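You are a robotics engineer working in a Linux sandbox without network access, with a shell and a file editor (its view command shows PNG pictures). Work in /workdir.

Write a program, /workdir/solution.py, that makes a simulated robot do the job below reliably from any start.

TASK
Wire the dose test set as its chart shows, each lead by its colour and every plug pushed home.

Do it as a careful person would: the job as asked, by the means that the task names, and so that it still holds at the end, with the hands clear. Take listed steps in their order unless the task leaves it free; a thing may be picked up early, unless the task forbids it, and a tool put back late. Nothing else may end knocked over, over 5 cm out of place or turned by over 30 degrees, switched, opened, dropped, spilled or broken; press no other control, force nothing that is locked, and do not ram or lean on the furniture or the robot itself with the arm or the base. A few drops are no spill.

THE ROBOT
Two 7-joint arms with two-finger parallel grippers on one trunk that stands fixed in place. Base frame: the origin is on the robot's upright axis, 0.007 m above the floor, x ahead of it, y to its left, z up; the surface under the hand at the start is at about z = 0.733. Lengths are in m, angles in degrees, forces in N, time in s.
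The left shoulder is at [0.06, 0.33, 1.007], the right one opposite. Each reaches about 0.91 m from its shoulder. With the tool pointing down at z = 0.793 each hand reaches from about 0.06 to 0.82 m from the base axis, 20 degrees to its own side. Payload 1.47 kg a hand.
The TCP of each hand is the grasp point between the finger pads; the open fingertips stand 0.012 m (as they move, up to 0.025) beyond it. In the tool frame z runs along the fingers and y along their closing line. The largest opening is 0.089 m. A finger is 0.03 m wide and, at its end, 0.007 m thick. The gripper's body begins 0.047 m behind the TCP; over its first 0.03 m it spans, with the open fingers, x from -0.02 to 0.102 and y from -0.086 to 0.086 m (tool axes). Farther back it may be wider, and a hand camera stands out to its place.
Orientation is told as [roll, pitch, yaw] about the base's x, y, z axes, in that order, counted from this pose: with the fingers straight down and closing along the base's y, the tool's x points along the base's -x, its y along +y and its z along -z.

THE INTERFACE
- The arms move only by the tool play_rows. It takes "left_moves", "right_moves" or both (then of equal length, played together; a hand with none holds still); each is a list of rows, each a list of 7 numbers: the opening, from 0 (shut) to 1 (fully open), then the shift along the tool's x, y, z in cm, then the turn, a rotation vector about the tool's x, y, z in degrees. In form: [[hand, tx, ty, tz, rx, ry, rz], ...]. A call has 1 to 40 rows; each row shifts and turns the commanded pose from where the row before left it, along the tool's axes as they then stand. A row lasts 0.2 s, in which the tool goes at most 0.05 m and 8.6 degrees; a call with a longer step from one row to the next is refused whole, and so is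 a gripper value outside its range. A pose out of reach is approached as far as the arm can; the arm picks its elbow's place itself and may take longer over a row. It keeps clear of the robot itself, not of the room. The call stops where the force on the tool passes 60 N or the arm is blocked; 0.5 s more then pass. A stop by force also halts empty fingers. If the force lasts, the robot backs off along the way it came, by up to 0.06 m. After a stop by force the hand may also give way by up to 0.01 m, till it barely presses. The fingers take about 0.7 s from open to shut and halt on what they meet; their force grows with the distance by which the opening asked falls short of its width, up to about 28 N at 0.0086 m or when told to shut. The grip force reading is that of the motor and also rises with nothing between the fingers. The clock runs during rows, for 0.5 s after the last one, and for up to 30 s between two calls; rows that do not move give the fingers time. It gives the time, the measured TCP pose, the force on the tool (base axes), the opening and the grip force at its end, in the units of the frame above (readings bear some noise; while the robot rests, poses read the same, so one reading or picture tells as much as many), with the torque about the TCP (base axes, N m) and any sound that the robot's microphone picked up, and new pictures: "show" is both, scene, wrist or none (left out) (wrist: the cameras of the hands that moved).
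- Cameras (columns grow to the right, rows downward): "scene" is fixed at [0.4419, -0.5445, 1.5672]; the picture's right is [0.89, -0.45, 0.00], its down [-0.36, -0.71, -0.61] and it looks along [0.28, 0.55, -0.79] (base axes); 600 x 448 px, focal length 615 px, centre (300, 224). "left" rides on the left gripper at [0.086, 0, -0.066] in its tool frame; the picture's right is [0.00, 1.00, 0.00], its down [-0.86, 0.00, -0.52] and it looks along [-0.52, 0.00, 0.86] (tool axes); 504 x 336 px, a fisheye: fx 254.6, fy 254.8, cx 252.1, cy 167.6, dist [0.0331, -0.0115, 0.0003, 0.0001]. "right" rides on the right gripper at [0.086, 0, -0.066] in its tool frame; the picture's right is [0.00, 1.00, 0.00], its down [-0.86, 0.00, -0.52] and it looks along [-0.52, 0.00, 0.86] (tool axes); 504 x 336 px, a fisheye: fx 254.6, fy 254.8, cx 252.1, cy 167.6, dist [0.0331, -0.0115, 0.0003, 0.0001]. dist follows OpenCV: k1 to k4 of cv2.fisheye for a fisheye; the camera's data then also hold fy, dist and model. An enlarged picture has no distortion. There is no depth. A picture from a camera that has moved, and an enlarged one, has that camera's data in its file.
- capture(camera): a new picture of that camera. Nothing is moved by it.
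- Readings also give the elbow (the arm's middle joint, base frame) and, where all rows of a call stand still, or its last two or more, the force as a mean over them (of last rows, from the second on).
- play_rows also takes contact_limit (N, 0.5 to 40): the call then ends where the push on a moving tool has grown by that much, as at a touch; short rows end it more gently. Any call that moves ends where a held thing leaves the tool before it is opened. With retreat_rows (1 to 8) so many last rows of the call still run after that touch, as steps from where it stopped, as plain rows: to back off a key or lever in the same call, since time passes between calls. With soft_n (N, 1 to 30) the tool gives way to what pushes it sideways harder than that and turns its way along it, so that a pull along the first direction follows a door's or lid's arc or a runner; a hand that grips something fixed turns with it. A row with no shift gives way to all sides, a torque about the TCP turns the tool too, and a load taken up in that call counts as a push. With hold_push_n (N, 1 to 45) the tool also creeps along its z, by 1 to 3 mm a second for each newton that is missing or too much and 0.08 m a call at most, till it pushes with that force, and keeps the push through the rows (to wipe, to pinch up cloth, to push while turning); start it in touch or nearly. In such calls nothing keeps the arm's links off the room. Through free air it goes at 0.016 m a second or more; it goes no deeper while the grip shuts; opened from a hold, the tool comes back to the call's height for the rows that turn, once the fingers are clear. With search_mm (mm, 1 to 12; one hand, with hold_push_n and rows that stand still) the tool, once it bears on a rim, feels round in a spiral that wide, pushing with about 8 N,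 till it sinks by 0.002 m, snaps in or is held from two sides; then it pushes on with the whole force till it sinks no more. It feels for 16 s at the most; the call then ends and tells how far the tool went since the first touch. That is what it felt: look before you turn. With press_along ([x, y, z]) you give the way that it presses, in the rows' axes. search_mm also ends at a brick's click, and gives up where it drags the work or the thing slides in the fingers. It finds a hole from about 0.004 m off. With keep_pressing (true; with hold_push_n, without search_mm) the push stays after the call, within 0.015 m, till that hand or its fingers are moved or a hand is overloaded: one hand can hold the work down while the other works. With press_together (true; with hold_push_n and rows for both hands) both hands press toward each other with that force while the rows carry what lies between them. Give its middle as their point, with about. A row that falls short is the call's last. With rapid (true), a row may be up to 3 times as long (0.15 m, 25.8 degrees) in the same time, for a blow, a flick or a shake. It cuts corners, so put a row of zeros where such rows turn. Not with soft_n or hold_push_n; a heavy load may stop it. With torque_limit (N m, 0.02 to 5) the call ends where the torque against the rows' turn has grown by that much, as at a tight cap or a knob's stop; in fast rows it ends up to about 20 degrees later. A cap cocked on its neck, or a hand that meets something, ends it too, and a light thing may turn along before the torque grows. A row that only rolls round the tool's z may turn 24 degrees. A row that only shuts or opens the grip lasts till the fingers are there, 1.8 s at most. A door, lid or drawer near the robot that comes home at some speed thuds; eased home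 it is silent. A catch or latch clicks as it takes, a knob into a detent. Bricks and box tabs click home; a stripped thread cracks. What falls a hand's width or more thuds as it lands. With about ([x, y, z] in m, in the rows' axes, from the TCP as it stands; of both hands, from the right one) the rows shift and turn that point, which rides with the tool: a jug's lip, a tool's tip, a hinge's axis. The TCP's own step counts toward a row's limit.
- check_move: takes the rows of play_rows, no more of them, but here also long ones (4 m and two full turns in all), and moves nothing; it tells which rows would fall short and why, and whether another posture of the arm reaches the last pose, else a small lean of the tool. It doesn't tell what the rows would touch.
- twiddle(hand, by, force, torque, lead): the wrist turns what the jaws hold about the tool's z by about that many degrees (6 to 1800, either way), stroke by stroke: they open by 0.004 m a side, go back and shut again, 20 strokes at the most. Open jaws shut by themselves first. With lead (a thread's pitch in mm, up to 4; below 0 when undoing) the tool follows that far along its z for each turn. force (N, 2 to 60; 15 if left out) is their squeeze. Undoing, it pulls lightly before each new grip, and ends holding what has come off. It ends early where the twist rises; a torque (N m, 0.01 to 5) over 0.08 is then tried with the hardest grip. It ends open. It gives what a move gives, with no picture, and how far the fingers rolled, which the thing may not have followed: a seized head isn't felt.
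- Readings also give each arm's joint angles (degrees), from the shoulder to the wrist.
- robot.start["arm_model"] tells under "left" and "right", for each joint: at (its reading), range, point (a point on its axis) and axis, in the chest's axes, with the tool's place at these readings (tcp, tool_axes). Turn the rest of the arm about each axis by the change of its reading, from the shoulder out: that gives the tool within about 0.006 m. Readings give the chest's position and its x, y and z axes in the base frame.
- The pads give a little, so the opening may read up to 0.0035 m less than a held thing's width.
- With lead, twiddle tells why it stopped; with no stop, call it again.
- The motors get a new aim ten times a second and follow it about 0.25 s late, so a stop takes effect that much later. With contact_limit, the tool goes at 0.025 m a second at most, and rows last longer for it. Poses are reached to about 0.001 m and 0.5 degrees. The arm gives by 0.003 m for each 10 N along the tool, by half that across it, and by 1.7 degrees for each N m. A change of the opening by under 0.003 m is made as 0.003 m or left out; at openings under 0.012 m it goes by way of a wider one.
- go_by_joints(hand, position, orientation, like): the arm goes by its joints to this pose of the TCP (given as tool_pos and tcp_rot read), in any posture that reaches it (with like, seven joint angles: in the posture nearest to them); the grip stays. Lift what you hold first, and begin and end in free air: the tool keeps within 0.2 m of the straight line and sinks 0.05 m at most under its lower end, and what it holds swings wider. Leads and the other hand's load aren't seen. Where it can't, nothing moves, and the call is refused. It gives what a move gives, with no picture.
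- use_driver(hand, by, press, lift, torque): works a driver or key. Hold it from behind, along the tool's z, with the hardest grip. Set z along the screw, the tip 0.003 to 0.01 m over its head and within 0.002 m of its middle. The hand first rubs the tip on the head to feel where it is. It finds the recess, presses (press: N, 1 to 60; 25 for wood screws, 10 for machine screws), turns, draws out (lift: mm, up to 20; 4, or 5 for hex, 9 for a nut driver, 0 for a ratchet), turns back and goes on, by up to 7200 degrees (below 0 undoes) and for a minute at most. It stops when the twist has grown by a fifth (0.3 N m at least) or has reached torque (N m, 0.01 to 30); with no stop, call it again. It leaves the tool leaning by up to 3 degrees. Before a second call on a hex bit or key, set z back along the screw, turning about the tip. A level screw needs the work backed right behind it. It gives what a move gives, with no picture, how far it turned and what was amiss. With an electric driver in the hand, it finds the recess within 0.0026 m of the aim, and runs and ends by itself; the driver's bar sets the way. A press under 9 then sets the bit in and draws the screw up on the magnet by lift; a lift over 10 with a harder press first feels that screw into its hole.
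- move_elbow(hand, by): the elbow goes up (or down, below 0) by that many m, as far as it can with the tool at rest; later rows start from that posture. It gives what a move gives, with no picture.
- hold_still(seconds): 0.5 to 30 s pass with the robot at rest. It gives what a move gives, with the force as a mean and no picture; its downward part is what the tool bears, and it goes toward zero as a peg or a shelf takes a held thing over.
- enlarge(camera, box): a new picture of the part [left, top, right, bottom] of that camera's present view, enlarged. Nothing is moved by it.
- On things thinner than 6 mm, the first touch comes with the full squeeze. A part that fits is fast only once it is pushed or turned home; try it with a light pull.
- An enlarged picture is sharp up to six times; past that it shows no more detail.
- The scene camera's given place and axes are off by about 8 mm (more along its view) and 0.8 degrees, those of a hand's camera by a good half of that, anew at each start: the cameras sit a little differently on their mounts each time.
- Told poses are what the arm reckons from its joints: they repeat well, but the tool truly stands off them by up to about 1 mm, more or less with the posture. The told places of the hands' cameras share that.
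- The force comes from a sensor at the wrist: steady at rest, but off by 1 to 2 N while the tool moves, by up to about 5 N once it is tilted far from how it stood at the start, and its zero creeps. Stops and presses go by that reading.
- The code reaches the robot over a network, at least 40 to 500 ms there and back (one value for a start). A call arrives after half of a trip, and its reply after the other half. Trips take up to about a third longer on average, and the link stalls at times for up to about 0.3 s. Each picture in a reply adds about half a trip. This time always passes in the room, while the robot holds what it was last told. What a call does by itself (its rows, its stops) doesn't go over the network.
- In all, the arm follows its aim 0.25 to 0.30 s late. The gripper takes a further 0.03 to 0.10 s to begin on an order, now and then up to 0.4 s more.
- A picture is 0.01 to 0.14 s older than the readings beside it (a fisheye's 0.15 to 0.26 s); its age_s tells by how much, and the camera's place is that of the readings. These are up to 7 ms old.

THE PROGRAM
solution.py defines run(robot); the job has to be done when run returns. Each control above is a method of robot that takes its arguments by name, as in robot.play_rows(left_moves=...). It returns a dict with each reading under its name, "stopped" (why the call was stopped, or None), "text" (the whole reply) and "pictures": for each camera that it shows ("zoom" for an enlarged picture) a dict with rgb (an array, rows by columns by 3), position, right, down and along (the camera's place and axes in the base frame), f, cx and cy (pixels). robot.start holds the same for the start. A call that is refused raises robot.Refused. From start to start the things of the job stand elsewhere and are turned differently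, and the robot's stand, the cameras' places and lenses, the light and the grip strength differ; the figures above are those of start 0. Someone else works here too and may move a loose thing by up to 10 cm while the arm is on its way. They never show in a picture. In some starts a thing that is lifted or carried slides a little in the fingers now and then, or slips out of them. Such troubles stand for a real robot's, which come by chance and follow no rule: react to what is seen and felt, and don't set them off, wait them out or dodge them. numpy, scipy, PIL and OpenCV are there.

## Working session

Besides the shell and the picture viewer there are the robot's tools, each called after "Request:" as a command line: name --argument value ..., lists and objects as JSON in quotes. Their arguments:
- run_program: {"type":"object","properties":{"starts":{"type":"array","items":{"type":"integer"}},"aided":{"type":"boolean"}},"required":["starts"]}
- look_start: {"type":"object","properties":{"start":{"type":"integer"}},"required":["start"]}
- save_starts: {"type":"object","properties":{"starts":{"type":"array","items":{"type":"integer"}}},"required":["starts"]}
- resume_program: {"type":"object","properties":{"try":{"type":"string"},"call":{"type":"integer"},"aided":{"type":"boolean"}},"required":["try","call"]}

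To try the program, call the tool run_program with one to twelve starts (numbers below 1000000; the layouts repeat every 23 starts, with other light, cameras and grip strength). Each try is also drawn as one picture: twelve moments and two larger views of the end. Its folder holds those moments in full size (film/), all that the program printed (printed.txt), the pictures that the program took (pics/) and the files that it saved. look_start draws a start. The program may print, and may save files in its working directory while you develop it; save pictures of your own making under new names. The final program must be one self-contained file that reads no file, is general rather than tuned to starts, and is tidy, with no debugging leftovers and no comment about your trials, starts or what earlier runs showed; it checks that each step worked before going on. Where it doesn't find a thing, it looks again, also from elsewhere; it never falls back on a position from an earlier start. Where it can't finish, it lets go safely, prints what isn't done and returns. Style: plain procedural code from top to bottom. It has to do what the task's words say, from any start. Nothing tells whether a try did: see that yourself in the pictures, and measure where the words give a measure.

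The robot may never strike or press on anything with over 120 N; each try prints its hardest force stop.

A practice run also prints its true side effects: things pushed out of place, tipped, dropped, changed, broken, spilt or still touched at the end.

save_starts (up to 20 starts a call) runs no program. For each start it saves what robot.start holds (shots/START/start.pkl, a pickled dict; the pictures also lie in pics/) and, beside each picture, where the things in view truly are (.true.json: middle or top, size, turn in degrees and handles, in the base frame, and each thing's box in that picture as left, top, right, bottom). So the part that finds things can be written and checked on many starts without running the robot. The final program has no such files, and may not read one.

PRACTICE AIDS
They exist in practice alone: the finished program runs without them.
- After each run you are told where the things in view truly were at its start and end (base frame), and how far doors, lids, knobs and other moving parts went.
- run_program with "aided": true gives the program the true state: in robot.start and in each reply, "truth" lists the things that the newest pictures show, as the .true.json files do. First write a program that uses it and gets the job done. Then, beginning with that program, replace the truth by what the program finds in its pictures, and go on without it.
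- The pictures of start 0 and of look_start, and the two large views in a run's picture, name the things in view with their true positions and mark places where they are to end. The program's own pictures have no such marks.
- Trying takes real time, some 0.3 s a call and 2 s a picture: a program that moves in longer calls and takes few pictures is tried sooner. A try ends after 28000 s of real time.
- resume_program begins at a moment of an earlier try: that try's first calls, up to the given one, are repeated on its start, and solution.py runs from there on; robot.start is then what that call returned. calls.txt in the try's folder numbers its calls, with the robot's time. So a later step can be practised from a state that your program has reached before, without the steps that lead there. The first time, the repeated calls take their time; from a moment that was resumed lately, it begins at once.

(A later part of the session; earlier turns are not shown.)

```bash
cd /workdir && wc -l src/*.py && cat src/00_head.py src/10_move.py
```

```text
  173 src/00_head.py
  138 src/10_move.py
   62 src/20_find.py
  220 src/30_cal.py
   95 src/40_map.py
  258 src/50_grasp.py
   81 src/55_held.py
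  140 src/60_plug.py
  135 src/90_main.py
 1302 total
"""Wire the dose test set: four leads, eight plugs, each pushed home in its socket.

The set is found in the pictures, and each hand's camera is calibrated on its sockets.
Then, plug by plug: look over the mat, take a plug that the fingers can get at, see how
it sits in the fingers, line it up with its socket and push until it snaps in.

Poses are 4 x 4 matrices; lengths are in m and angles in degrees.
Set frame: origin on the mat below the middle of the box fronts, x into the boxes, z up.
Plug frame: origin in the middle of the body, x along the pin.
"""
import cv2
import numpy as np
from scipy import ndimage
from scipy.optimize import least_squares
from scipy.spatial import ConvexHull
from scipy.spatial.transform import Rotation

HANDS = {"left": 1, "right": -1}
OTHER = {"left": "right", "right": "left"}

# The wiring of the chart: each socket, its lead's colour and its place along the row.
# Sizes of the set and its plugs are nominal; their common scale is measured.
SOCKETS = {
    "ion chamber OUT": ("blue", 0.235),
    "printer DATA": ("white", 0.1391),
    "electrometer POWER": ("red", 0.05474),
    "electrometer kV": ("yellow", 0.01824),
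    "electrometer DOSE": ("blue", -0.01824),
    "electrometer PRINT": ("white", -0.05474),
    "kV sensor OUT": ("yellow", -0.1391),
    "battery OUT": ("red", -0.235),
}
ORDER = ["electrometer DOSE", "electrometer POWER", "electrometer PRINT", "electrometer kV",
         "ion chamber OUT", "battery OUT", "printer DATA", "kV sensor OUT"]
SOCKET_HEIGHT, LABEL_HEIGHT = 0.0398, 0.061
HOLE = {"blue": (0.0034,), "red": (0.003,), "yellow": (0.002,), "white": (0.0062, 0.0026)}
PIN = {"blue": 0.0287, "red": 0.0082, "yellow": 0.0127, "white": 0.0082}
COLOURS = list(PIN)
TINT = {"blue": (-2.4, 0, 2.4), "red": (1.0, -1.4, 0.4), "yellow": (0, 1.3, -1.3), "white": (0, 0.7, 0.8)}
HALF_LENGTH, SLEEVE_LENGTH, CORD_RADIUS, SKIN = 0.015, 0.009, 0.002, 0.0004
HALF_WIDTH = {"blue": 0.0067, "red": 0.0067, "yellow": 0.0067, "white": 0.0086}
HALF_HEIGHT = {"blue": 0.0067, "red": 0.0067, "yellow": 0.0067, "white": 0.0058}

# Boxes: middle along the row, half width, rough colour of the front and of the top.
BOXES = [
    (0.235, 0.034, (150, 150, 160), (205, 205, 215)),
    (0.139, 0.034, (155, 150, 145), (210, 205, 200)),
    (0.0, 0.075, (25, 80, 78), (60, 130, 125)),
    (-0.139, 0.034, (140, 80, 25), (170, 115, 55)),
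    (-0.235, 0.034, (40, 40, 45), (85, 80, 70)),
]
BOX_DEPTH, BOX_HEIGHT = 0.08, 0.073
MAT_NEAR, MAT_HALF, MAT_THICKNESS = -0.235, 0.278, 0.008
MAT_COLOUR, TABLE_COLOUR = (88, 102, 110), (185, 200, 190)
ROUGH_MAT_Z = 0.747

PLUG_RATING, EDGE_RATING = 0.55, 0.62
MAP_PITCH, LYING_HEIGHT = 0.001, 0.007
MAP_AXES = np.arange(-0.32, 0.006, MAP_PITCH), np.arange(-0.36, 0.36, MAP_PITCH)

SHOULDER, WRIST_REACH, WRIST_BEHIND, WRIST_OFFSET = (0.06, 0.33, 1.007), 0.64, 0.247, 0.076
FULL_OPENING, FINGER_REACH, FINGER_HALF, FINGER_THICKNESS = 0.089, 0.025, 0.015, 0.007
FINGERTIP = (0.0141, 0.0499, 0.012)
CARRY_HEIGHT, HOVER_HEIGHT, CLEAR_HEIGHT, SURVEY_HEIGHT = 0.072, 0.14, 0.21, 0.315
PUSHES, HOLD_DOWN, HOLD_BACK, GIVE = (14, 20, 26, 32, 38, 44), 35, 13, 0.00045
BLOCKED = 2.5
# The hand's outline from a fingertip backward: half size in x, y beyond the pad, z (tool axes).
HAND_OUTLINE = [(0.015, 0, 0.025), (0.015, 0.007, 0.025), (0.015, 0.012, 0.016), (0.015, 0.018, -0.012),
                (0.008, 0.034, -0.028), (0.008, 0.051, -0.044), (0.02, 0.045, -0.047), (0.02, 0.053, -0.07),
                (0.04, 0.045, -0.1)]
TOOL_DOWN = np.diag([-1.0, 1.0, -1.0, 1.0])


# ---------------------------------------------------------------- geometry

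def pose(position=(0, 0, 0), yaw=0.0, pitch=0.0, roll=0.0):
    matrix = np.eye(4)
    matrix[:3, :3] = Rotation.from_euler("xyz", [roll, pitch, yaw], degrees=True).as_matrix()
    matrix[:3, 3] = position
    return matrix


def tool_pose(position, yaw=0.0, lean=0.0, roll=0.0):
    """A hand that faces along yaw, its fingers leaning forward from straight down."""
    return pose(position, yaw, -lean, roll) @ TOOL_DOWN


def inverse(matrix):
    return np.linalg.inv(matrix)


def apply(matrix, points):
    return np.asarray(points, float) @ matrix[:3, :3].T + matrix[:3, 3]


def apply_each(matrices, points):
    return points @ matrices[:, :3, :3].transpose(0, 2, 1) + matrices[:, None, :3, 3]


def shifted(matrix, by):
    return pose(by) @ matrix


def angles(matrix):
    """Yaw, pitch and roll of a pose."""
    return Rotation.from_matrix(matrix[:3, :3]).as_euler("xyz", degrees=True)[::-1]


def wrap(angle, period=360.0):
    return (angle + period / 2) % period - period / 2


def lattice(*axes):
    return np.stack(np.meshgrid(*axes, indexing="ij"), -1).astype(float)


def best_pose(rate, centre, steps, counts):
    """The best rated pose, and its rating, on a lattice of shifts and turns in the centre's axes."""
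    moves = lattice(*[step * np.arange(-n, n + 1) for step, n in zip(steps, counts)]).reshape(-1, 6)
    poses = np.tile(np.eye(4), (len(moves), 1, 1))
    poses[:, :3, 3] = moves[:, :3]
    poses[:, :3, :3] = Rotation.from_rotvec(moves[:, 3:], degrees=True).as_matrix()
    poses = centre @ poses
    ratings = np.concatenate([rate(poses[first:first + 2000]) for first in range(0, len(poses), 2000)])
    return poses[ratings.argmax()], ratings.max()


# ---------------------------------------------------------------- pictures

def as_view(picture):
    """A picture with its camera's told pose in the base frame."""
    camera = np.eye(4)
    axes = np.column_stack([picture["right"], picture["down"], picture["along"]])
    camera[:3, :3] = Rotation.from_matrix(axes).as_matrix()
    camera[:3, 3] = picture["position"]
    return dict(picture, told=camera, camera=camera)


def project(view, points):
    local = apply(inverse(view["camera"]), points)
    flat = local[..., :2] / np.maximum(local[..., 2:], 1e-3)
    if view.get("model") == "fisheye":
        radius = np.maximum(np.linalg.norm(flat, axis=-1, keepdims=True), 1e-9)
        angle = np.arctan(radius)
        bend = 1 + sum(k * angle ** (2 * i + 2) for i, k in enumerate(view["dist"]))
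        flat = flat * angle * bend / radius
    return flat * view["f"] + [view["cx"], view["cy"]]


def in_picture(view, pixels, margin=0):
    height, width = view["rgb"].shape[:2]
    return np.all((pixels >= margin) & (pixels <= np.array([width, height]) - 1 - margin), -1)


def sample(image, pixels):
    """The image's values at a two-dimensional array of pixel places."""
    return cv2.remap(np.asarray(image, np.float32), pixels.astype(np.float32), None,
                     cv2.INTER_LINEAR, borderMode=cv2.BORDER_REPLICATE)


def band(outside, inner, outer, pitch):
    """Weights that average over the places whose distance outside a shape lies in a range."""
    mask = np.clip(0.5 + (outer - outside) / pitch, 0, 1) - np.clip(0.5 + (inner - outside) / pitch, 0, 1)
    return (mask / mask.sum()).astype(np.float32)


def peak(values):
    """Row and column of the highest value, to a fraction; None if that is on the border."""
    row, column = np.unravel_index(values.argmax(), values.shape)
    if not (0 < row < values.shape[0] - 1 and 0 < column < values.shape[1] - 1):
        return None
    lines = values[row - 1:row + 2, column], values[row, column - 1:column + 2]
    return np.array([row, column]) + [(a - c) / (2 * (a + c - 2 * b) - 1e-12) for a, b, c in lines]


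# ---------------------------------------------------------------- moving and looking

def hand_pose(job, hand):
    roll, pitch, yaw = job["now"][hand + "_tcp_rot"]
    return pose(job["now"][hand + "_tool_pos"], yaw, pitch, roll) @ TOOL_DOWN


def hand_force(job, hand):
    """The force on a hand, in the set's axes."""
    return job["now"][hand + "_contact_force"] @ job["set"][:3, :3]


def hand_opening(job, hand):
    return job["now"][hand + "_opening"]


def heading(hand, tool):
    """Which way a hand faces, counted the way round that its wrist can turn."""
    middle = 135 * HANDS[hand]
    return middle + wrap(np.degrees(np.arctan2(-tool[1, 0], -tool[0, 0])) - middle)


def stretch(hand, tool):
    """The share of its reach that an arm needs for a pose; over 1 if it can't take the pose."""
    if not -25 < HANDS[hand] * heading(hand, tool) < 290:
        return np.inf
    x, y, z = apply(inverse(tool), np.multiply(SHOULDER, [1, HANDS[hand], 1]))
    return np.hypot(np.hypot(x, y) - WRIST_OFFSET, z + WRIST_BEHIND) / WRIST_REACH


def rows_between(start, goal, grip, step):
    shift = goal[:3, 3] - start[:3, 3]
    turn = Rotation.from_matrix(start[:3, :3].T @ goal[:3, :3]).as_rotvec(degrees=True)
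    count = int(np.ceil(max(np.linalg.norm(shift) / step, np.linalg.norm(turn) / 8.0, 1)))
    axes, rows = start[:3, :3], []
    for _ in range(count):
        rows.append([grip, *(100 * shift @ axes / count).tolist(), *(turn / count).tolist()])
        axes = axes @ Rotation.from_rotvec(turn / count, degrees=True).as_matrix()
    return rows


def rows_along(job, hand, path, step):
    poses = [job["aim"][hand]]
    for goal in path:
        turn = heading(hand, goal) - heading(hand, poses[-1])
        if abs(turn) > 120:
            halfway = pose(yaw=turn / 2) @ poses[-1]
            halfway[:3, 3] = (poses[-1] + goal)[:3, 3] / 2
            poses.append(halfway)
        poses.append(goal)
    return [row for a, b in zip(poses, poses[1:]) for row in rows_between(a, b, job["grip"][hand], step)]


def still_rows(job, hand, count):
    return [[job["grip"][hand]] + [0.0] * 6] * count


def play(job, **arguments):
    job["now"] = job["robot"].play_rows(**arguments)
    job["snapped"] |= "snap" in str(job["now"].get("heard"))
    return not job["now"]["stopped"]


def move_hands(job, paths, step=0.04, **options):
    """Move each hand through its list of poses; False if the move was stopped or fell short."""
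    rows = {hand: rows_along(job, hand, path, step) for hand, path in paths.items()}
    length = max(len(own) for own in rows.values()) + 1
    rows = {hand + "_moves": own + still_rows(job, hand, length - len(own)) for hand, own in rows.items()}
    arrived = all(play(job, **{key: own[first:first + 40] for key, own in rows.items()}, **options)
                  for first in range(0, length, 40))
    for hand, path in paths.items():
        reached = hand_pose(job, hand)
        miss = inverse(reached) @ path[-1]
        if arrived and np.linalg.norm(miss[:3, 3]) > 0.005: dbg("SHORT", hand, miss[:3, 3] * 1000, angles(miss))  # dbg
        arrived &= np.linalg.norm(miss[:3, 3]) < 0.012 and np.abs(angles(miss)).max() < 3
        # The commanded pose isn't told: it lies between the one asked for and the measured one.
        share = 0.6 if arrived else 0.0
        job["aim"][hand] = reached @ pose(share * miss[:3, 3], *share * angles(miss))
    return arrived


def move(job, hand, *path, **options):
    """Move a hand through poses that are given in the set frame."""
    return move_hands(job, {hand: [job["set"] @ goal for goal in path]}, **options)


def feel(job, hand, goal, **options):
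    """Move slowly and stop at a touch. A first stop may be the sensor's noise, so it is tried again."""
    return any(move(job, hand, goal, contact_limit=6, **options) for _ in range(2))


def aim_in_set(job, hand, by=(0, 0, 0)):
    return shifted(inverse(job["set"]) @ job["aim"][hand], by)


def tool_in_set(job, hand):
    return inverse(job["set"]) @ hand_pose(job, hand)


def settle(job, hand, point, goal):
    """Bring a point that rides with the tool onto its goal (set frame), by the measured pose."""
    for _ in range(2):
        miss = goal - apply(tool_in_set(job, hand), point)
        if np.linalg.norm(miss) > 0.0007:
            move(job, hand, aim_in_set(job, hand, np.clip(0.85 * miss, -0.005, 0.005)))


def set_opening(job, hand, opening, wait=True):
    job["grip"][hand] = float(min(opening / FULL_OPENING, 1.0))
    if wait:
        play(job, **{hand + "_moves": still_rows(job, hand, 3)})


def look(job, hand, points):
    """An enlarged picture of points of the set frame, with its camera's calibrated pose."""
    tool = hand_pose(job, hand)
    lens = dict(job["lens"][hand], camera=tool @ job["mount"][hand] @ job["skew"][hand])
    height, width = lens["rgb"].shape[:2]
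    pixels = project(lens, apply(job["set"], np.reshape(points, (-1, 3))))
    middle = (pixels.min(0) + pixels.max(0)) / 2
    half = int(np.clip(np.ptp(pixels, axis=0).max() / 2, 42, height / 2))
    column, row = np.clip(middle, half, [width - half, height - half]).astype(int).tolist()
    reply = job["robot"].enlarge(camera=hand, box=[column - half, row - half, column + half, row + half])
    view = as_view(reply["pictures"]["zoom"])
    return dict(view, camera=view["told"] @ job["skew"][hand], hand=hand, mount=inverse(tool) @ view["told"])


def rest_pose(job, hand):
    side = HANDS[hand]
    return tool_pose([0.36, side * max(0.4, side * job["set"][1, 3] + 0.42), 1.06], 30 * side)


def travel(job, hand, goal):
    """Take a hand to a pose high over the set, and the other one out of its way."""
    paths = {hand: [job["set"] @ goal], OTHER[hand]: [rest_pose(job, OTHER[hand])]}
    return move_hands(job, paths) or move(job, hand, goal)
```

```bash
cd /workdir && cat src/60_plug.py src/90_main.py
```

```text
# ---------------------------------------------------------------- plugging in

def look_from_side(job, hand, name):
    """Look over the mat with the free hand, beside the one that works at a socket."""
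    return look_over(job, {hand: SOCKETS[name][1] + 0.18 * HANDS[hand]})


def bear(job, hand, way, force, rows, **options):
    """Play rows while pushing with a force along a way (set frame)."""
    way = (job["set"][:3, :3] @ way @ hand_pose(job, hand)[:3, :3]).tolist()
    play(job, **{hand + "_moves": rows}, hold_push_n=force, press_along=way, **options)


def hold_set_down(job, hand, name):
    """Press the free hand's fingers on the mat, near the line of a socket, and draw them back a
    little, so that a push at that socket doesn't shift the set; False if they don't get down."""
    side, along = HANDS[hand], SOCKETS[name][1]
    view = look(job, hand, lattice([-0.28, -0.12], [along - 0.02 * side, along + 0.16 * side], [0]))
    update_map(job, view, [-0.2, along + 0.08 * side], 0.08)
    spot = free_spot(job, [-0.21, along, 0], 0.008, (-0.218, -0.18), along + side * np.array([0.04, 0.14]))
    tool = tool_pose(spot, roll=-25 * side) @ pose([0, 0, -FINGER_REACH])
    set_opening(job, hand, 0, wait=False)
    if move(job, hand, shifted(tool, [0, 0.02 * side, 0.085])):
        feel(job, hand, tool)
    dbg("brace", (spot - [0, along, 0])[:2] * 1000, (tool_in_set(job, hand) - tool)[2, 3] * 1000, view=view)
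    if (tool_in_set(job, hand) - tool)[2, 3] > 0.009:
        return False
    drawn = np.zeros(3)
    for _ in range(3):
        goal = job["set"] @ aim_in_set(job, hand, drawn)
        rows = rows_along(job, hand, [goal], 0.004) + still_rows(job, hand, 4)
        bear(job, hand, [0, 0, -1], HOLD_DOWN, rows, keep_pressing=True)
        job["aim"][hand] = goal
        drawn = GIVE * (hand_force(job, hand) - [HOLD_BACK, 0, 0]) * [1, 1, 0]
        dbg("held", hand_force(job, hand))
    job["aim"][hand] = shifted(goal, [0, 0, -GIVE * HOLD_DOWN])
    return True


def lift_off_set(job, hand):
    move(job, hand, shifted(tool_in_set(job, hand), [0, 0, 0.005]), step=0.008)
    feel(job, hand, aim_in_set(job, hand, [0, 0.03 * HANDS[hand], 0.06]))
    rise_clear(job, hand)


def press(job, hand, force, **options):
    """Push toward the boxes with a force; gives how far the plug's face should then be from them."""
    bear(job, hand, [1, 0, 0], force, still_rows(job, hand, 6), **options)
    job["aim"][hand] = hand_pose(job, hand)
    say(job, hand, "search" if "search_mm" in options else "push %d" % force)  # dbg
    return (job["seat"] - tool_in_set(job, hand) @ job["held"])[0, 3]


def push_home(job, hand, name):
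    """With the set held down, push ever harder, to one step beyond the plug's snap, or till the
    fingers slide on. False if the pin only bears on the socket's rim."""
    rim = PIN[SOCKETS[name][0]] * job["scale"] - 0.0035
    for force in PUSHES if hold_set_down(job, OTHER[hand], name) else PUSHES[:2]:
        had_snapped = job["snapped"]
        gap = press(job, hand, force, soft_n=2)
        if had_snapped or gap < -0.006 or (force >= 20 and gap > rim):
            break
    press(job, hand, 1, soft_n=2)
    lift_off_set(job, OTHER[hand])
    return job["snapped"] or gap <= rim


def socket_in_space(job, view, name):
    """Where a socket is. One that shows too high or low is mostly farther or nearer: its height is known."""
    found = find_socket(job, view, name, 0.007)
    if found is None:
        return None
    sight = found - (inverse(job["set"]) @ view["camera"])[:3, 3]
    return found + 0.75 * sight * (socket_point(job, name) - found)[2] / sight[2]


def line_up(job, hand, name):
    """See how the held plug sits and bring its pin right before the socket; False if that can't be done."""
    colour, seat = SOCKETS[name][0], seat_pose(job, name)
    pin = PIN[colour] * job["scale"]
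    waiting, tip = shifted(seat, [-pin - 0.012, 0, -0.01]), [HALF_LENGTH + pin, 0, 0]
    for _ in range(3):
        feel(job, hand, waiting @ inverse(job["held"]))
        if not holds(job, hand, colour):
            return False
        view = look(job, hand, [apply(waiting, [-0.03, 0, -0.008]), socket_point(job, name, LABEL_HEIGHT)])
        tool = inverse(job["set"]) @ view["told"] @ inverse(job["mount"][hand])
        plug, rating = fit_held_plug(job, view, colour, tool @ job["held"])
        socket = socket_in_space(job, view, name)
        dbg("inhand", rating, (plug - tool @ job["held"])[:3, 3] * 1000, angles(plug)[1], None if socket is None else (socket - socket_point(job, name))[:2] * 1000, view=view, held=job["held"], name=name, job=job)
        if rating > EDGE_RATING:
            job["held"] = inverse(tool) @ plug
        fingers = apply(seat @ inverse(job["held"]), hand_points(hand_opening(job, hand)))
        if hits_set(dict(job, entered=()), fingers - [0.002, 0, 0]):
            dbg("SLID")
            return False
        if socket is not None:
            job["seat"] = shifted(seat, socket - socket_point(job, name))
            before = shifted(job["seat"], [-pin - 0.004, 0, 0])
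            arrived = feel(job, hand, before @ inverse(job["held"]), step=0.005)
            settle(job, hand, apply(job["held"], tip), apply(before, tip))
            return arrived
        waiting = shifted(waiting, [-0.008, 0, 0])
    return False


def plug_in(job, hand, name):
    """Put the held plug into its socket and push it home; False if the pin doesn't go in."""
    pin = PIN[SOCKETS[name][0]] * job["scale"]
    feel(job, hand, shifted(seat_pose(job, name), [-pin - 0.016, 0, 0.03]) @ inverse(job["held"]))
    for attempt in range(3):
        if not line_up(job, hand, name):
            break
        say(job, hand, "aligned")  # dbg
        move(job, hand, aim_in_set(job, hand, [pin + 0.002, 0, 0]), step=0.002, contact_limit=5)
        if press(job, hand, 8, soft_n=2) > pin - 0.003 and attempt > 0:
            press(job, hand, 8, search_mm=3)
        if push_home(job, hand, name):
            return True
        feel(job, hand, aim_in_set(job, hand, [-0.012, 0, 0]))
        look_from_side(job, OTHER[hand], name)
    return False


def push_from_behind(job, hand, name):
    """Push on the back of a plug that is only part of the way in, with the fingers round its sleeve."""
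    job["seat"] = seat_pose(job, name)
    plug = shifted(job["seat"], [-job["entered"][name], 0, 0])
    grips = [pose([0.002 - 2 * HALF_LENGTH, 0, 0]) @ grip_pose(lean, 0, 0.018, -0.005) for lean in (0, 8, 16, 24)]
    grip = min(grips, key=lambda grip: max(stretch(hand, job["set"] @ plug @ grip), 0.95))
    job["held"] = pose([0.003, 0, 0]) @ inverse(grip)
    if lower_fingers(job, {"hand": hand, "tool": plug @ grip, "opening": 0.018}):
        set_opening(job, hand, 0.0085)
        press(job, hand, 6, soft_n=2)
        look_from_side(job, OTHER[hand], name)
        push_home(job, hand, name)
        set_opening(job, hand, 0.02)
    let_go(job, hand)


# ---------------------------------------------------------------- the job

def nearer_hand(along):
    return "left" if along > 0 else "right"


def check_sockets(job, names):
    """Look whether plugs are in these sockets, and note how far each stands off its panel."""
    for name in list(names):
        job["entered"][name] = plug_gap(job, nearer_hand(SOCKETS[name][1]), name)
        if job["entered"][name] is None:
            del job["entered"][name]
            job["snaps"].discard(name)


def is_home(job, name):
    return job["entered"].get(name, np.inf) < (0.0025 if name in job["snaps"] else 0.0003)


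def loose_plugs(job):
    """The plugs that lie about, by the socket that each is to go into."""
    plugs = {}
    for colour in COLOURS:
        names = [name for name in SOCKETS if SOCKETS[name][0] == colour and name not in job["entered"]]
        found = sorted(find_plugs(job, colour, len(names)) if names else [], key=lambda plug: -plug[1, 3])
        if len(found) < len(names) and found and found[0][1, 3] < 0:
            names.reverse()
        plugs.update(zip(names, found))
    return plugs


def plugs_covered(job, name):
    """How many other loose plugs the cord would hang over, once this socket is filled."""
    ends = [SOCKETS[end][1] for end in [*job["entered"], name] if SOCKETS[end][0] == SOCKETS[name][0]]
    return sum(min(ends) - 0.04 < plug[1, 3] < max(ends) + 0.04 and plug[0, 3] > np.ptp(ends) / 2 - 0.275
               for other, plug in job["loose"].items() if other != name)


def next_socket(job):
    """The socket to work on: in order, unless its plug is hemmed in or its cord would cover other plugs."""
    def rank(name):
        if name in job["entered"]:
            return 0
        if name not in job["loose"]:
            return 100 + job["tries"][name]
        cost = min(plan_plug(job, name, job["loose"][name])["cost"], 1 if SOCKETS[name][0] == "blue" else 4)
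        return cost + 0.5 * ORDER.index(name) + 1.5 * plugs_covered(job, name) + 0.4 * job["tries"][name]

    names = [name for name in ORDER if not is_home(job, name)
             and (job["pushes"][name] < 2 if name in job["entered"] else job["tries"][name] < 9)]
    return min(names, key=rank, default=None)


def fetch_stray(job, colour):
    """Draw a lead whose plug doesn't show toward the middle of the mat, by its outermost part."""
    layer = job["map"][:np.searchsorted(MAP_AXES[0], -0.06), :, COLOURS.index(colour)]
    cord = [map_point(*place) for place in np.argwhere(cv2.blur(layer, (3, 3)) > 0.8)]
    dbg("plug", "stray", colour)
    if cord:
        end = pose(max(cord, key=lambda point: np.hypot(2 * (point[0] + 0.1), point[1])))
        look_closely(job, nearer_hand(end[1, 3]), end)
        draw_clear(job, colour, end, by_cord=True)


def wire_one(job, name):
    """Take a plug and put it into its socket; where that can't be done yet, lay it out better."""
    colour, rough = SOCKETS[name][0], job["loose"][name]
    look_closely(job, plan_plug(job, name, rough).get("hand", nearer_hand(rough[1, 3])), rough)
    fits = {other: fit_lying_plug(job, SOCKETS[other][0], plug[:3, 3]) for other, plug in job["loose"].items()}
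    job["loose"] = {other: plug for other, (plug, _) in fits.items()}
    plug, rating = fits[name]
    plan = plan_plug(job, name, plug)
    dbg("plug", name, rating, plug[:2, 3] * 1000, angles(plug)[0], plan["cost"], plan.get("hand"), plan.get("info"), plug=plug, name=name, job=job)
    if rating < PLUG_RATING:
        job["mistaken"][colour].append(rough)
        return
    if plan["cost"] == np.inf or job["tries"][name] % 4 == 0:
        draw_clear(job, colour, plug, by_cord=job["tries"][name] % 3 == 0)
        return
    hand = plan["hand"]
    spot = pose(free_spot(job, [-0.12, 0.6 * SOCKETS[name][1], 0], 0.014, (-0.19, -0.09)))
    if not take(job, plan, colour, plug):
        if abs(hand_opening(job, hand) - 2 * HALF_HEIGHT[colour] * job["scale"]) < 0.0015:
            dbg("TIP")
            tip_over(job, hand, (-1) ** job["tries"][name])
    elif not plan["serves"]:
        lay_down(job, hand, spot)
    elif not carry(job, hand, seat_pose(job, name)):
        lay_down(job, hand, plug)
    elif look_from_side(job, OTHER[hand], name) and plug_in(job, hand, name):
        job["entered"][name] = np.inf
    else:
        move_hands(job, {OTHER[hand]: [rest_pose(job, OTHER[hand])]})
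        lay_down(job, hand, spot)
    let_go(job, hand)


def wire_set(job):
    """Look, then work on one socket, until all plugs are home or nothing more can be tried."""
    while look_over(job, {hand: 0.15 * side for hand, side in HANDS.items()}):
        check_sockets(job, job["entered"])
        job["loose"] = loose_plugs(job)
        check_sockets(job, SOCKETS.keys() - job["entered"].keys() - job["loose"].keys())
        name = next_socket(job)
        if name is None or sum(job["tries"].values()) > 20:
            return
        job["snapped"] = False
        job["pushes" if name in job["entered"] else "tries"][name] += 1
        if name in job["entered"]:
            dbg("plug", "finish", name)
            push_from_behind(job, nearer_hand(SOCKETS[name][1]), name)
        elif name in job["loose"]:
            wire_one(job, name)
        else:
            fetch_stray(job, SOCKETS[name][0])
        if job["snapped"] and name in job["entered"]:
            job["snaps"].add(name)
        dbg("seated", job["snapped"], name in job["entered"])


def run(robot):
    job = {"robot": robot, "now": robot.start, "scale": 1.0, "snapped": False,
           "entered": {}, "snaps": set(), "loose": {}, "mistaken": {colour: [] for colour in COLOURS},
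           "tries": dict.fromkeys(SOCKETS, 0), "pushes": dict.fromkeys(SOCKETS, 0),
           "map": np.zeros((len(MAP_AXES[0]), len(MAP_AXES[1]), len(COLOURS)), np.float32)}
    job["aim"] = {hand: hand_pose(job, hand) for hand in HANDS}
    job["grip"] = {hand: 1.0 for hand in HANDS}
    job["lens"] = {hand: as_view(robot.start["pictures"][hand]) for hand in HANDS}
    job["mount"] = {hand: inverse(job["aim"][hand]) @ job["lens"][hand]["told"] for hand in HANDS}
    job["skew"] = {hand: np.eye(4) for hand in HANDS}
    if any(locate_set(job) and calibrate(job) for _ in range(3)):
        wire_set(job)
    print("not done:", [name for name in SOCKETS if not is_home(job, name)], sum(job["tries"].values()), sum(job["pushes"].values()))
```

Request:
run_program --starts '[0,2,4,7,10,11,13,19]' --aided true

```text
start 0: the program ran to its end; ended at 1029 s after 487 calls; force stops 0; side effects: none; picture: runs/010_start0/film.png
truly, at the start (base frame, m): blue test lead middle [0.61, -0.001, 0.745]; blue plug middle [0.603, 0.179, 0.748], turned -58.0 degrees; blue plug middle [0.644, -0.219, 0.748], turned -174.0 degrees; red test lead middle [0.575, 0.005, 0.744]; red plug middle [0.553, 0.223, 0.748], turned 6.0 degrees; red plug middle [0.596, -0.213, 0.748], turned -174.0 degrees; white test lead middle [0.523, 0.014, 0.744]; white plug middle [0.505, 0.222, 0.747], turned -9.0 degrees; white plug middle [0.558, -0.187, 0.747], turned -169.0 degrees; yellow test lead middle [0.485, -0.004, 0.746]; yellow plug middle [0.459, 0.166, 0.748], turned -40.0 degrees; yellow plug middle [0.533, -0.189, 0.748], turned -131.0 degrees; dose test set middle [0.609, 0.009, 0.782], turned -84.0 degrees
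truly, at the end (base frame, m): blue test lead middle [0.589, 0.087, 0.767]; blue plug middle [0.656, 0.258, 0.783], turned 96.0 degrees; blue plug middle [0.681, -0.003, 0.783], turned -84.0 degrees; red test lead middle [0.594, -0.085, 0.76]; red plug middle [0.664, 0.071, 0.783], turned -83.0 degrees; red plug middle [0.693, -0.228, 0.783], turned -86.0 degrees; white test lead middle [0.551, 0.038, 0.752]; white plug middle [0.519, 0.231, 0.75], turned -171.0 degrees; white plug middle [0.674, -0.042, 0.783], turned -85.0 degrees; yellow test lead middle [0.603, -0.049, 0.765]; yellow plug middle [0.67, 0.034, 0.783], turned -85.0 degrees; yellow plug middle [0.686, -0.129, 0.783], turned -85.0 degrees; dose test set middle [0.61, 0.009, 0.782], turned -84.0 degrees
not done: ['printer DATA'] 16 0

start 2: the program ran to its end; ended at 801 s after 376 calls; force stops 0; side effects: none; picture: runs/010_start2/film.png
truly, at the start (base frame, m): blue test lead middle [0.582, -0.054, 0.757]; blue plug middle [0.595, 0.156, 0.76], turned 6.0 degrees; blue plug middle [0.537, -0.244, 0.76], turned 133.0 degrees; red test lead middle [0.547, -0.018, 0.756]; red plug middle [0.536, 0.14, 0.76], turned 34.0 degrees; red plug middle [0.497, -0.188, 0.76], turned -176.0 degrees; white test lead middle [0.468, -0.028, 0.756]; white plug middle [0.481, 0.148, 0.759], turned -7.0 degrees; white plug middle [0.45, -0.201, 0.759], turned -168.0 degrees; yellow test lead middle [0.434, -0.037, 0.756]; yellow plug middle [0.427, 0.148, 0.76], turned 11.0 degrees; yellow plug middle [0.409, -0.225, 0.76], turned 171.0 degrees; dose test set middle [0.548, -0.046, 0.792], turned -94.0 degrees
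truly, at the end (base frame, m): blue test lead middle [0.552, 0.027, 0.779]; blue plug middle [0.628, 0.176, 0.793], turned -93.0 degrees; blue plug middle [0.613, -0.068, 0.793], turned -94.0 degrees; red test lead middle [0.553, -0.121, 0.768]; red plug middle [0.608, 0.004, 0.792], turned -95.0 degrees; red plug middle [0.59, -0.275, 0.792], turned -95.0 degrees; white test lead middle [0.509, -0.03, 0.771]; white plug middle [0.613, 0.084, 0.792], turned -94.0 degrees; white plug middle [0.601, -0.102, 0.792], turned -94.0 degrees; yellow test lead middle [0.502, -0.134, 0.774]; yellow plug middle [0.608, -0.032, 0.793], turned -94.0 degrees; yellow plug middle [0.598, -0.183, 0.793], turned -94.0 degrees; dose test set middle [0.549, -0.046, 0.792], turned -94.0 degrees
not done: [] 10 0

start 4: the program ran to its end; ended at 842 s after 348 calls; force stops 0; side effects: none; picture: runs/010_start4/film.png
truly, at the start (base frame, m): blue test lead middle [0.615, -0.142, 0.751]; blue plug middle [0.654, 0.047, 0.753], turned 41.0 degrees; blue plug middle [0.609, -0.331, 0.753], turned 166.0 degrees; red test lead middle [0.578, -0.125, 0.749]; red plug middle [0.577, 0.063, 0.753], turned 16.0 degrees; red plug middle [0.566, -0.314, 0.753], turned -171.0 degrees; white test lead middle [0.528, -0.144, 0.749]; white plug middle [0.53, 0.06, 0.752], turned 0.0 degrees; white plug middle [0.507, -0.334, 0.752], turned 180.0 degrees; yellow test lead middle [0.488, -0.166, 0.75]; yellow plug middle [0.507, 0.022, 0.753], turned 0.0 degrees; yellow plug middle [0.484, -0.346, 0.753], turned -141.0 degrees
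truly, at the end (base frame, m): blue test lead middle [0.605, -0.077, 0.765]; blue plug middle [0.68, 0.084, 0.787], turned -89.0 degrees; blue plug middle [0.68, -0.176, 0.787], turned -90.0 degrees; red test lead middle [0.608, -0.225, 0.769]; red plug middle [0.67, -0.101, 0.788], turned -89.0 degrees; red plug middle [0.669, -0.397, 0.787], turned -95.0 degrees; white test lead middle [0.574, -0.13, 0.764]; white plug middle [0.67, -0.014, 0.787], turned -90.0 degrees; white plug middle [0.669, -0.213, 0.787], turned -89.0 degrees; yellow test lead middle [0.571, -0.226, 0.768]; yellow plug middle [0.672, -0.138, 0.787], turned -91.0 degrees; yellow plug middle [0.671, -0.299, 0.787], turned -90.0 degrees; dose test set middle [0.611, -0.157, 0.786], turned -90.0 degrees
not done: [] 9 0

start 7: the program ran to its end; ended at 1001 s after 498 calls; force stops 0; side effects: none; picture: runs/010_start7/film.png
truly, at the start (base frame, m): blue test lead middle [0.59, -0.068, 0.751]; blue plug middle [0.608, 0.14, 0.755], turned 11.0 degrees; blue plug middle [0.566, -0.261, 0.755], turned 150.0 degrees; red test lead middle [0.532, -0.057, 0.751]; red plug middle [0.535, 0.148, 0.755], turned -3.0 degrees; red plug middle [0.517, -0.262, 0.755], turned 177.0 degrees; white test lead middle [0.482, -0.057, 0.751]; white plug middle [0.491, 0.149, 0.754], turned -3.0 degrees; white plug middle [0.488, -0.243, 0.754], turned 143.0 degrees; yellow test lead middle [0.458, -0.047, 0.754]; yellow plug middle [0.435, 0.109, 0.755], turned 32.0 degrees; yellow plug middle [0.451, -0.218, 0.755], turned -157.0 degrees; dose test set middle [0.559, -0.059, 0.787], turned -93.0 degrees
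truly, at the end (base frame, m): blue test lead middle [0.598, 0.011, 0.771]; blue plug middle [0.686, 0.164, 0.788], turned -92.0 degrees; blue plug middle [0.676, -0.082, 0.788], turned -92.0 degrees; red test lead middle [0.587, -0.126, 0.767]; red plug middle [0.669, -0.011, 0.787], turned -93.0 degrees; red plug middle [0.653, -0.291, 0.787], turned -96.0 degrees; white test lead middle [0.572, -0.048, 0.767]; white plug middle [0.672, 0.071, 0.787], turned -91.0 degrees; white plug middle [0.665, -0.117, 0.787], turned -93.0 degrees; yellow test lead middle [0.566, -0.148, 0.768]; yellow plug middle [0.669, -0.046, 0.788], turned -93.0 degrees; yellow plug middle [0.664, -0.199, 0.788], turned -93.0 degrees; dose test set middle [0.612, -0.061, 0.787], turned -92.0 degrees
not done: ['battery OUT'] 10 4

start 10: the program ran to its end; ended at 1833 s after 971 calls; force stops 0; side effects: dose board was pushed out of place; picture: runs/010_start10/film.png
truly, at the start (base frame, m): blue test lead middle [0.566, 0.1, 0.746]; blue plug middle [0.531, 0.309, 0.75], turned 8.0 degrees; blue plug middle [0.626, -0.094, 0.75], turned -159.0 degrees; red test lead middle [0.53, 0.095, 0.746]; red plug middle [0.506, 0.278, 0.75], turned 32.0 degrees; red plug middle [0.55, -0.085, 0.75], turned -148.0 degrees; white test lead middle [0.483, 0.07, 0.746]; white plug middle [0.459, 0.266, 0.749], turned 14.0 degrees; white plug middle [0.523, -0.113, 0.749], turned -161.0 degrees; yellow test lead middle [0.462, 0.078, 0.746]; yellow plug middle [0.425, 0.265, 0.75], turned 21.0 degrees; yellow plug middle [0.471, -0.114, 0.75], turned 173.0 degrees; dose test set middle [0.55, 0.094, 0.782], turned -82.0 degrees
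truly, at the end (base frame, m): blue test lead middle [0.738, 0.216, 0.764]; blue plug middle [0.828, 0.367, 0.783], turned -93.0 degrees; blue plug middle [0.825, 0.12, 0.783], turned -92.0 degrees; red test lead middle [0.751, 0.066, 0.769]; red plug middle [0.815, 0.193, 0.782], turned -96.0 degrees; red plug middle [0.8, -0.089, 0.782], turned -97.0 degrees; white test lead middle [0.707, 0.166, 0.758]; white plug middle [0.805, 0.283, 0.751], turned -85.0 degrees; white plug middle [0.812, 0.087, 0.782], turned -98.0 degrees; yellow test lead middle [0.72, 0.048, 0.765]; yellow plug middle [0.82, 0.156, 0.783], turned -93.0 degrees; yellow plug middle [0.807, 0.003, 0.783], turned -92.0 degrees; dose test set middle [0.761, 0.141, 0.782], turned -93.0 degrees; wiring chart middle [1.011, 0.04, 0.869], turned -93.0 degrees
not done: ['ion chamber OUT', 'printer DATA', 'electrometer POWER', 'kV sensor OUT', 'battery OUT'] 20 9

start 11: the program ran to its end; ended at 1328 s after 686 calls; force stops 0; side effects: none; picture: runs/010_start11/film.png
truly, at the start (base frame, m): blue test lead middle [0.657, 0.178, 0.746]; blue plug middle [0.631, 0.377, 0.749], turned 8.0 degrees; blue plug middle [0.671, -0.024, 0.749], turned -167.0 degrees; red test lead middle [0.651, 0.177, 0.747]; red plug middle [0.605, 0.35, 0.749], turned 31.0 degrees; red plug middle [0.617, -0.016, 0.749], turned 162.0 degrees; white test lead middle [0.566, 0.147, 0.745]; white plug middle [0.541, 0.328, 0.748], turned -1.0 degrees; white plug middle [0.585, -0.028, 0.748], turned -124.0 degrees; yellow test lead middle [0.526, 0.153, 0.745]; yellow plug middle [0.502, 0.357, 0.749], turned 5.0 degrees; yellow plug middle [0.541, -0.054, 0.749], turned -174.0 degrees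; dose test set middle [0.64, 0.163, 0.781], turned -85.0 degrees
truly, at the end (base frame, m): blue test lead middle [0.733, 0.262, 0.761]; blue plug middle [0.797, 0.416, 0.781], turned -92.0 degrees; blue plug middle [0.795, 0.171, 0.782], turned -93.0 degrees; red test lead middle [0.722, 0.111, 0.775]; red plug middle [0.789, 0.241, 0.782], turned -91.0 degrees; red plug middle [0.776, -0.038, 0.781], turned 130.0 degrees; white test lead middle [0.689, 0.215, 0.76]; white plug middle [0.793, 0.324, 0.781], turned -94.0 degrees; white plug middle [0.784, 0.136, 0.781], turned -92.0 degrees; yellow test lead middle [0.688, 0.14, 0.779]; yellow plug middle [0.788, 0.207, 0.782], turned -93.0 degrees; yellow plug middle [0.777, 0.055, 0.781], turned -128.0 degrees; dose test set middle [0.731, 0.191, 0.781], turned -93.0 degrees; wiring chart middle [0.982, 0.109, 0.868], turned -93.0 degrees
not done: ['ion chamber OUT', 'kV sensor OUT'] 19 5

start 13: the program ran to its end; ended at 1556 s after 761 calls; force stops 0; side effects: none; picture: runs/010_start13/film.png
truly, at the start (base frame, m): blue test lead middle [0.604, -0.013, 0.742]; blue plug middle [0.66, 0.18, 0.746], turned -54.0 degrees; blue plug middle [0.636, -0.219, 0.746], turned -173.0 degrees; red test lead middle [0.56, 0.002, 0.742]; red plug middle [0.55, 0.192, 0.746], turned 9.0 degrees; red plug middle [0.584, -0.18, 0.746], turned -151.0 degrees; white test lead middle [0.534, 0.003, 0.742]; white plug middle [0.528, 0.203, 0.745], turned 2.0 degrees; white plug middle [0.554, -0.186, 0.745], turned -157.0 degrees; yellow test lead middle [0.499, 0.008, 0.742]; yellow plug middle [0.484, 0.204, 0.746], turned 6.0 degrees; yellow plug middle [0.477, -0.194, 0.746],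 turned -179.0 degrees
truly, at the end (base frame, m): blue test lead middle [0.682, 0.064, 0.757]; blue plug middle [0.74, 0.224, 0.779], turned -82.0 degrees; blue plug middle [0.78, -0.021, 0.779], turned -83.0 degrees; red test lead middle [0.705, -0.074, 0.754]; red plug middle [0.754, 0.054, 0.775], turned -98.0 degrees; red plug middle [0.796, -0.233, 0.779], turned -86.0 degrees; white test lead middle [0.668, -0.001, 0.756]; white plug middle [0.751, 0.13, 0.778], turned -83.0 degrees; white plug middle [0.772, -0.061, 0.778], turned -76.0 degrees; yellow test lead middle [0.676, -0.071, 0.775]; yellow plug middle [0.768, 0.013, 0.779], turned -83.0 degrees; yellow plug middle [0.787, -0.14, 0.779], turned 110.0 degrees; dose test set middle [0.713, -0.012, 0.778], turned -83.0 degrees; wiring chart middle [0.959, 0.038, 0.857], turned -83.0 degrees
not done: ['ion chamber OUT', 'electrometer POWER', 'electrometer PRINT'] 21 6

start 19: the program ran to its end; ended at 767 s after 364 calls; force stops 0; side effects: none; picture: runs/010_start19/film.png
truly, at the start (base frame, m): blue test lead middle [0.61, -0.041, 0.747]; blue plug middle [0.645, 0.17, 0.752], turned 4.0 degrees; blue plug middle [0.601, -0.239, 0.752], turned -152.0 degrees; red test lead middle [0.546, -0.033, 0.747]; red plug middle [0.577, 0.185, 0.752], turned -6.0 degrees; red plug middle [0.533, -0.251, 0.752], turned 174.0 degrees; white test lead middle [0.499, -0.054, 0.747]; white plug middle [0.53, 0.145, 0.751], turned 12.0 degrees; white plug middle [0.51, -0.248, 0.751], turned -157.0 degrees; yellow test lead middle [0.459, -0.018, 0.749]; yellow plug middle [0.467, 0.187, 0.752], turned -36.0 degrees; yellow plug middle [0.417, -0.231, 0.752], turned 167.0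 degrees; dose test set middle [0.59, -0.037, 0.786], turned -96.0 degrees
truly, at the end (base frame, m): blue test lead middle [0.605, 0.05, 0.764]; blue plug middle [0.702, 0.197, 0.786], turned -95.0 degrees; blue plug middle [0.677, -0.065, 0.787], turned -95.0 degrees; red test lead middle [0.589, -0.112, 0.766]; red plug middle [0.674, 0.011, 0.786], turned -94.0 degrees; red plug middle [0.645, -0.288, 0.786], turned -98.0 degrees; white test lead middle [0.568, -0.005, 0.764]; white plug middle [0.682, 0.098, 0.786], turned -94.0 degrees; white plug middle [0.663, -0.102, 0.786], turned -95.0 degrees; yellow test lead middle [0.579, -0.08, 0.769]; yellow plug middle [0.673, -0.027, 0.787], turned -95.0 degrees; yellow plug middle [0.657, -0.189, 0.786], turned 83.0 degrees; dose test set middle [0.609, -0.04, 0.786], turned -96.0 degrees
not done: [] 10 0
```

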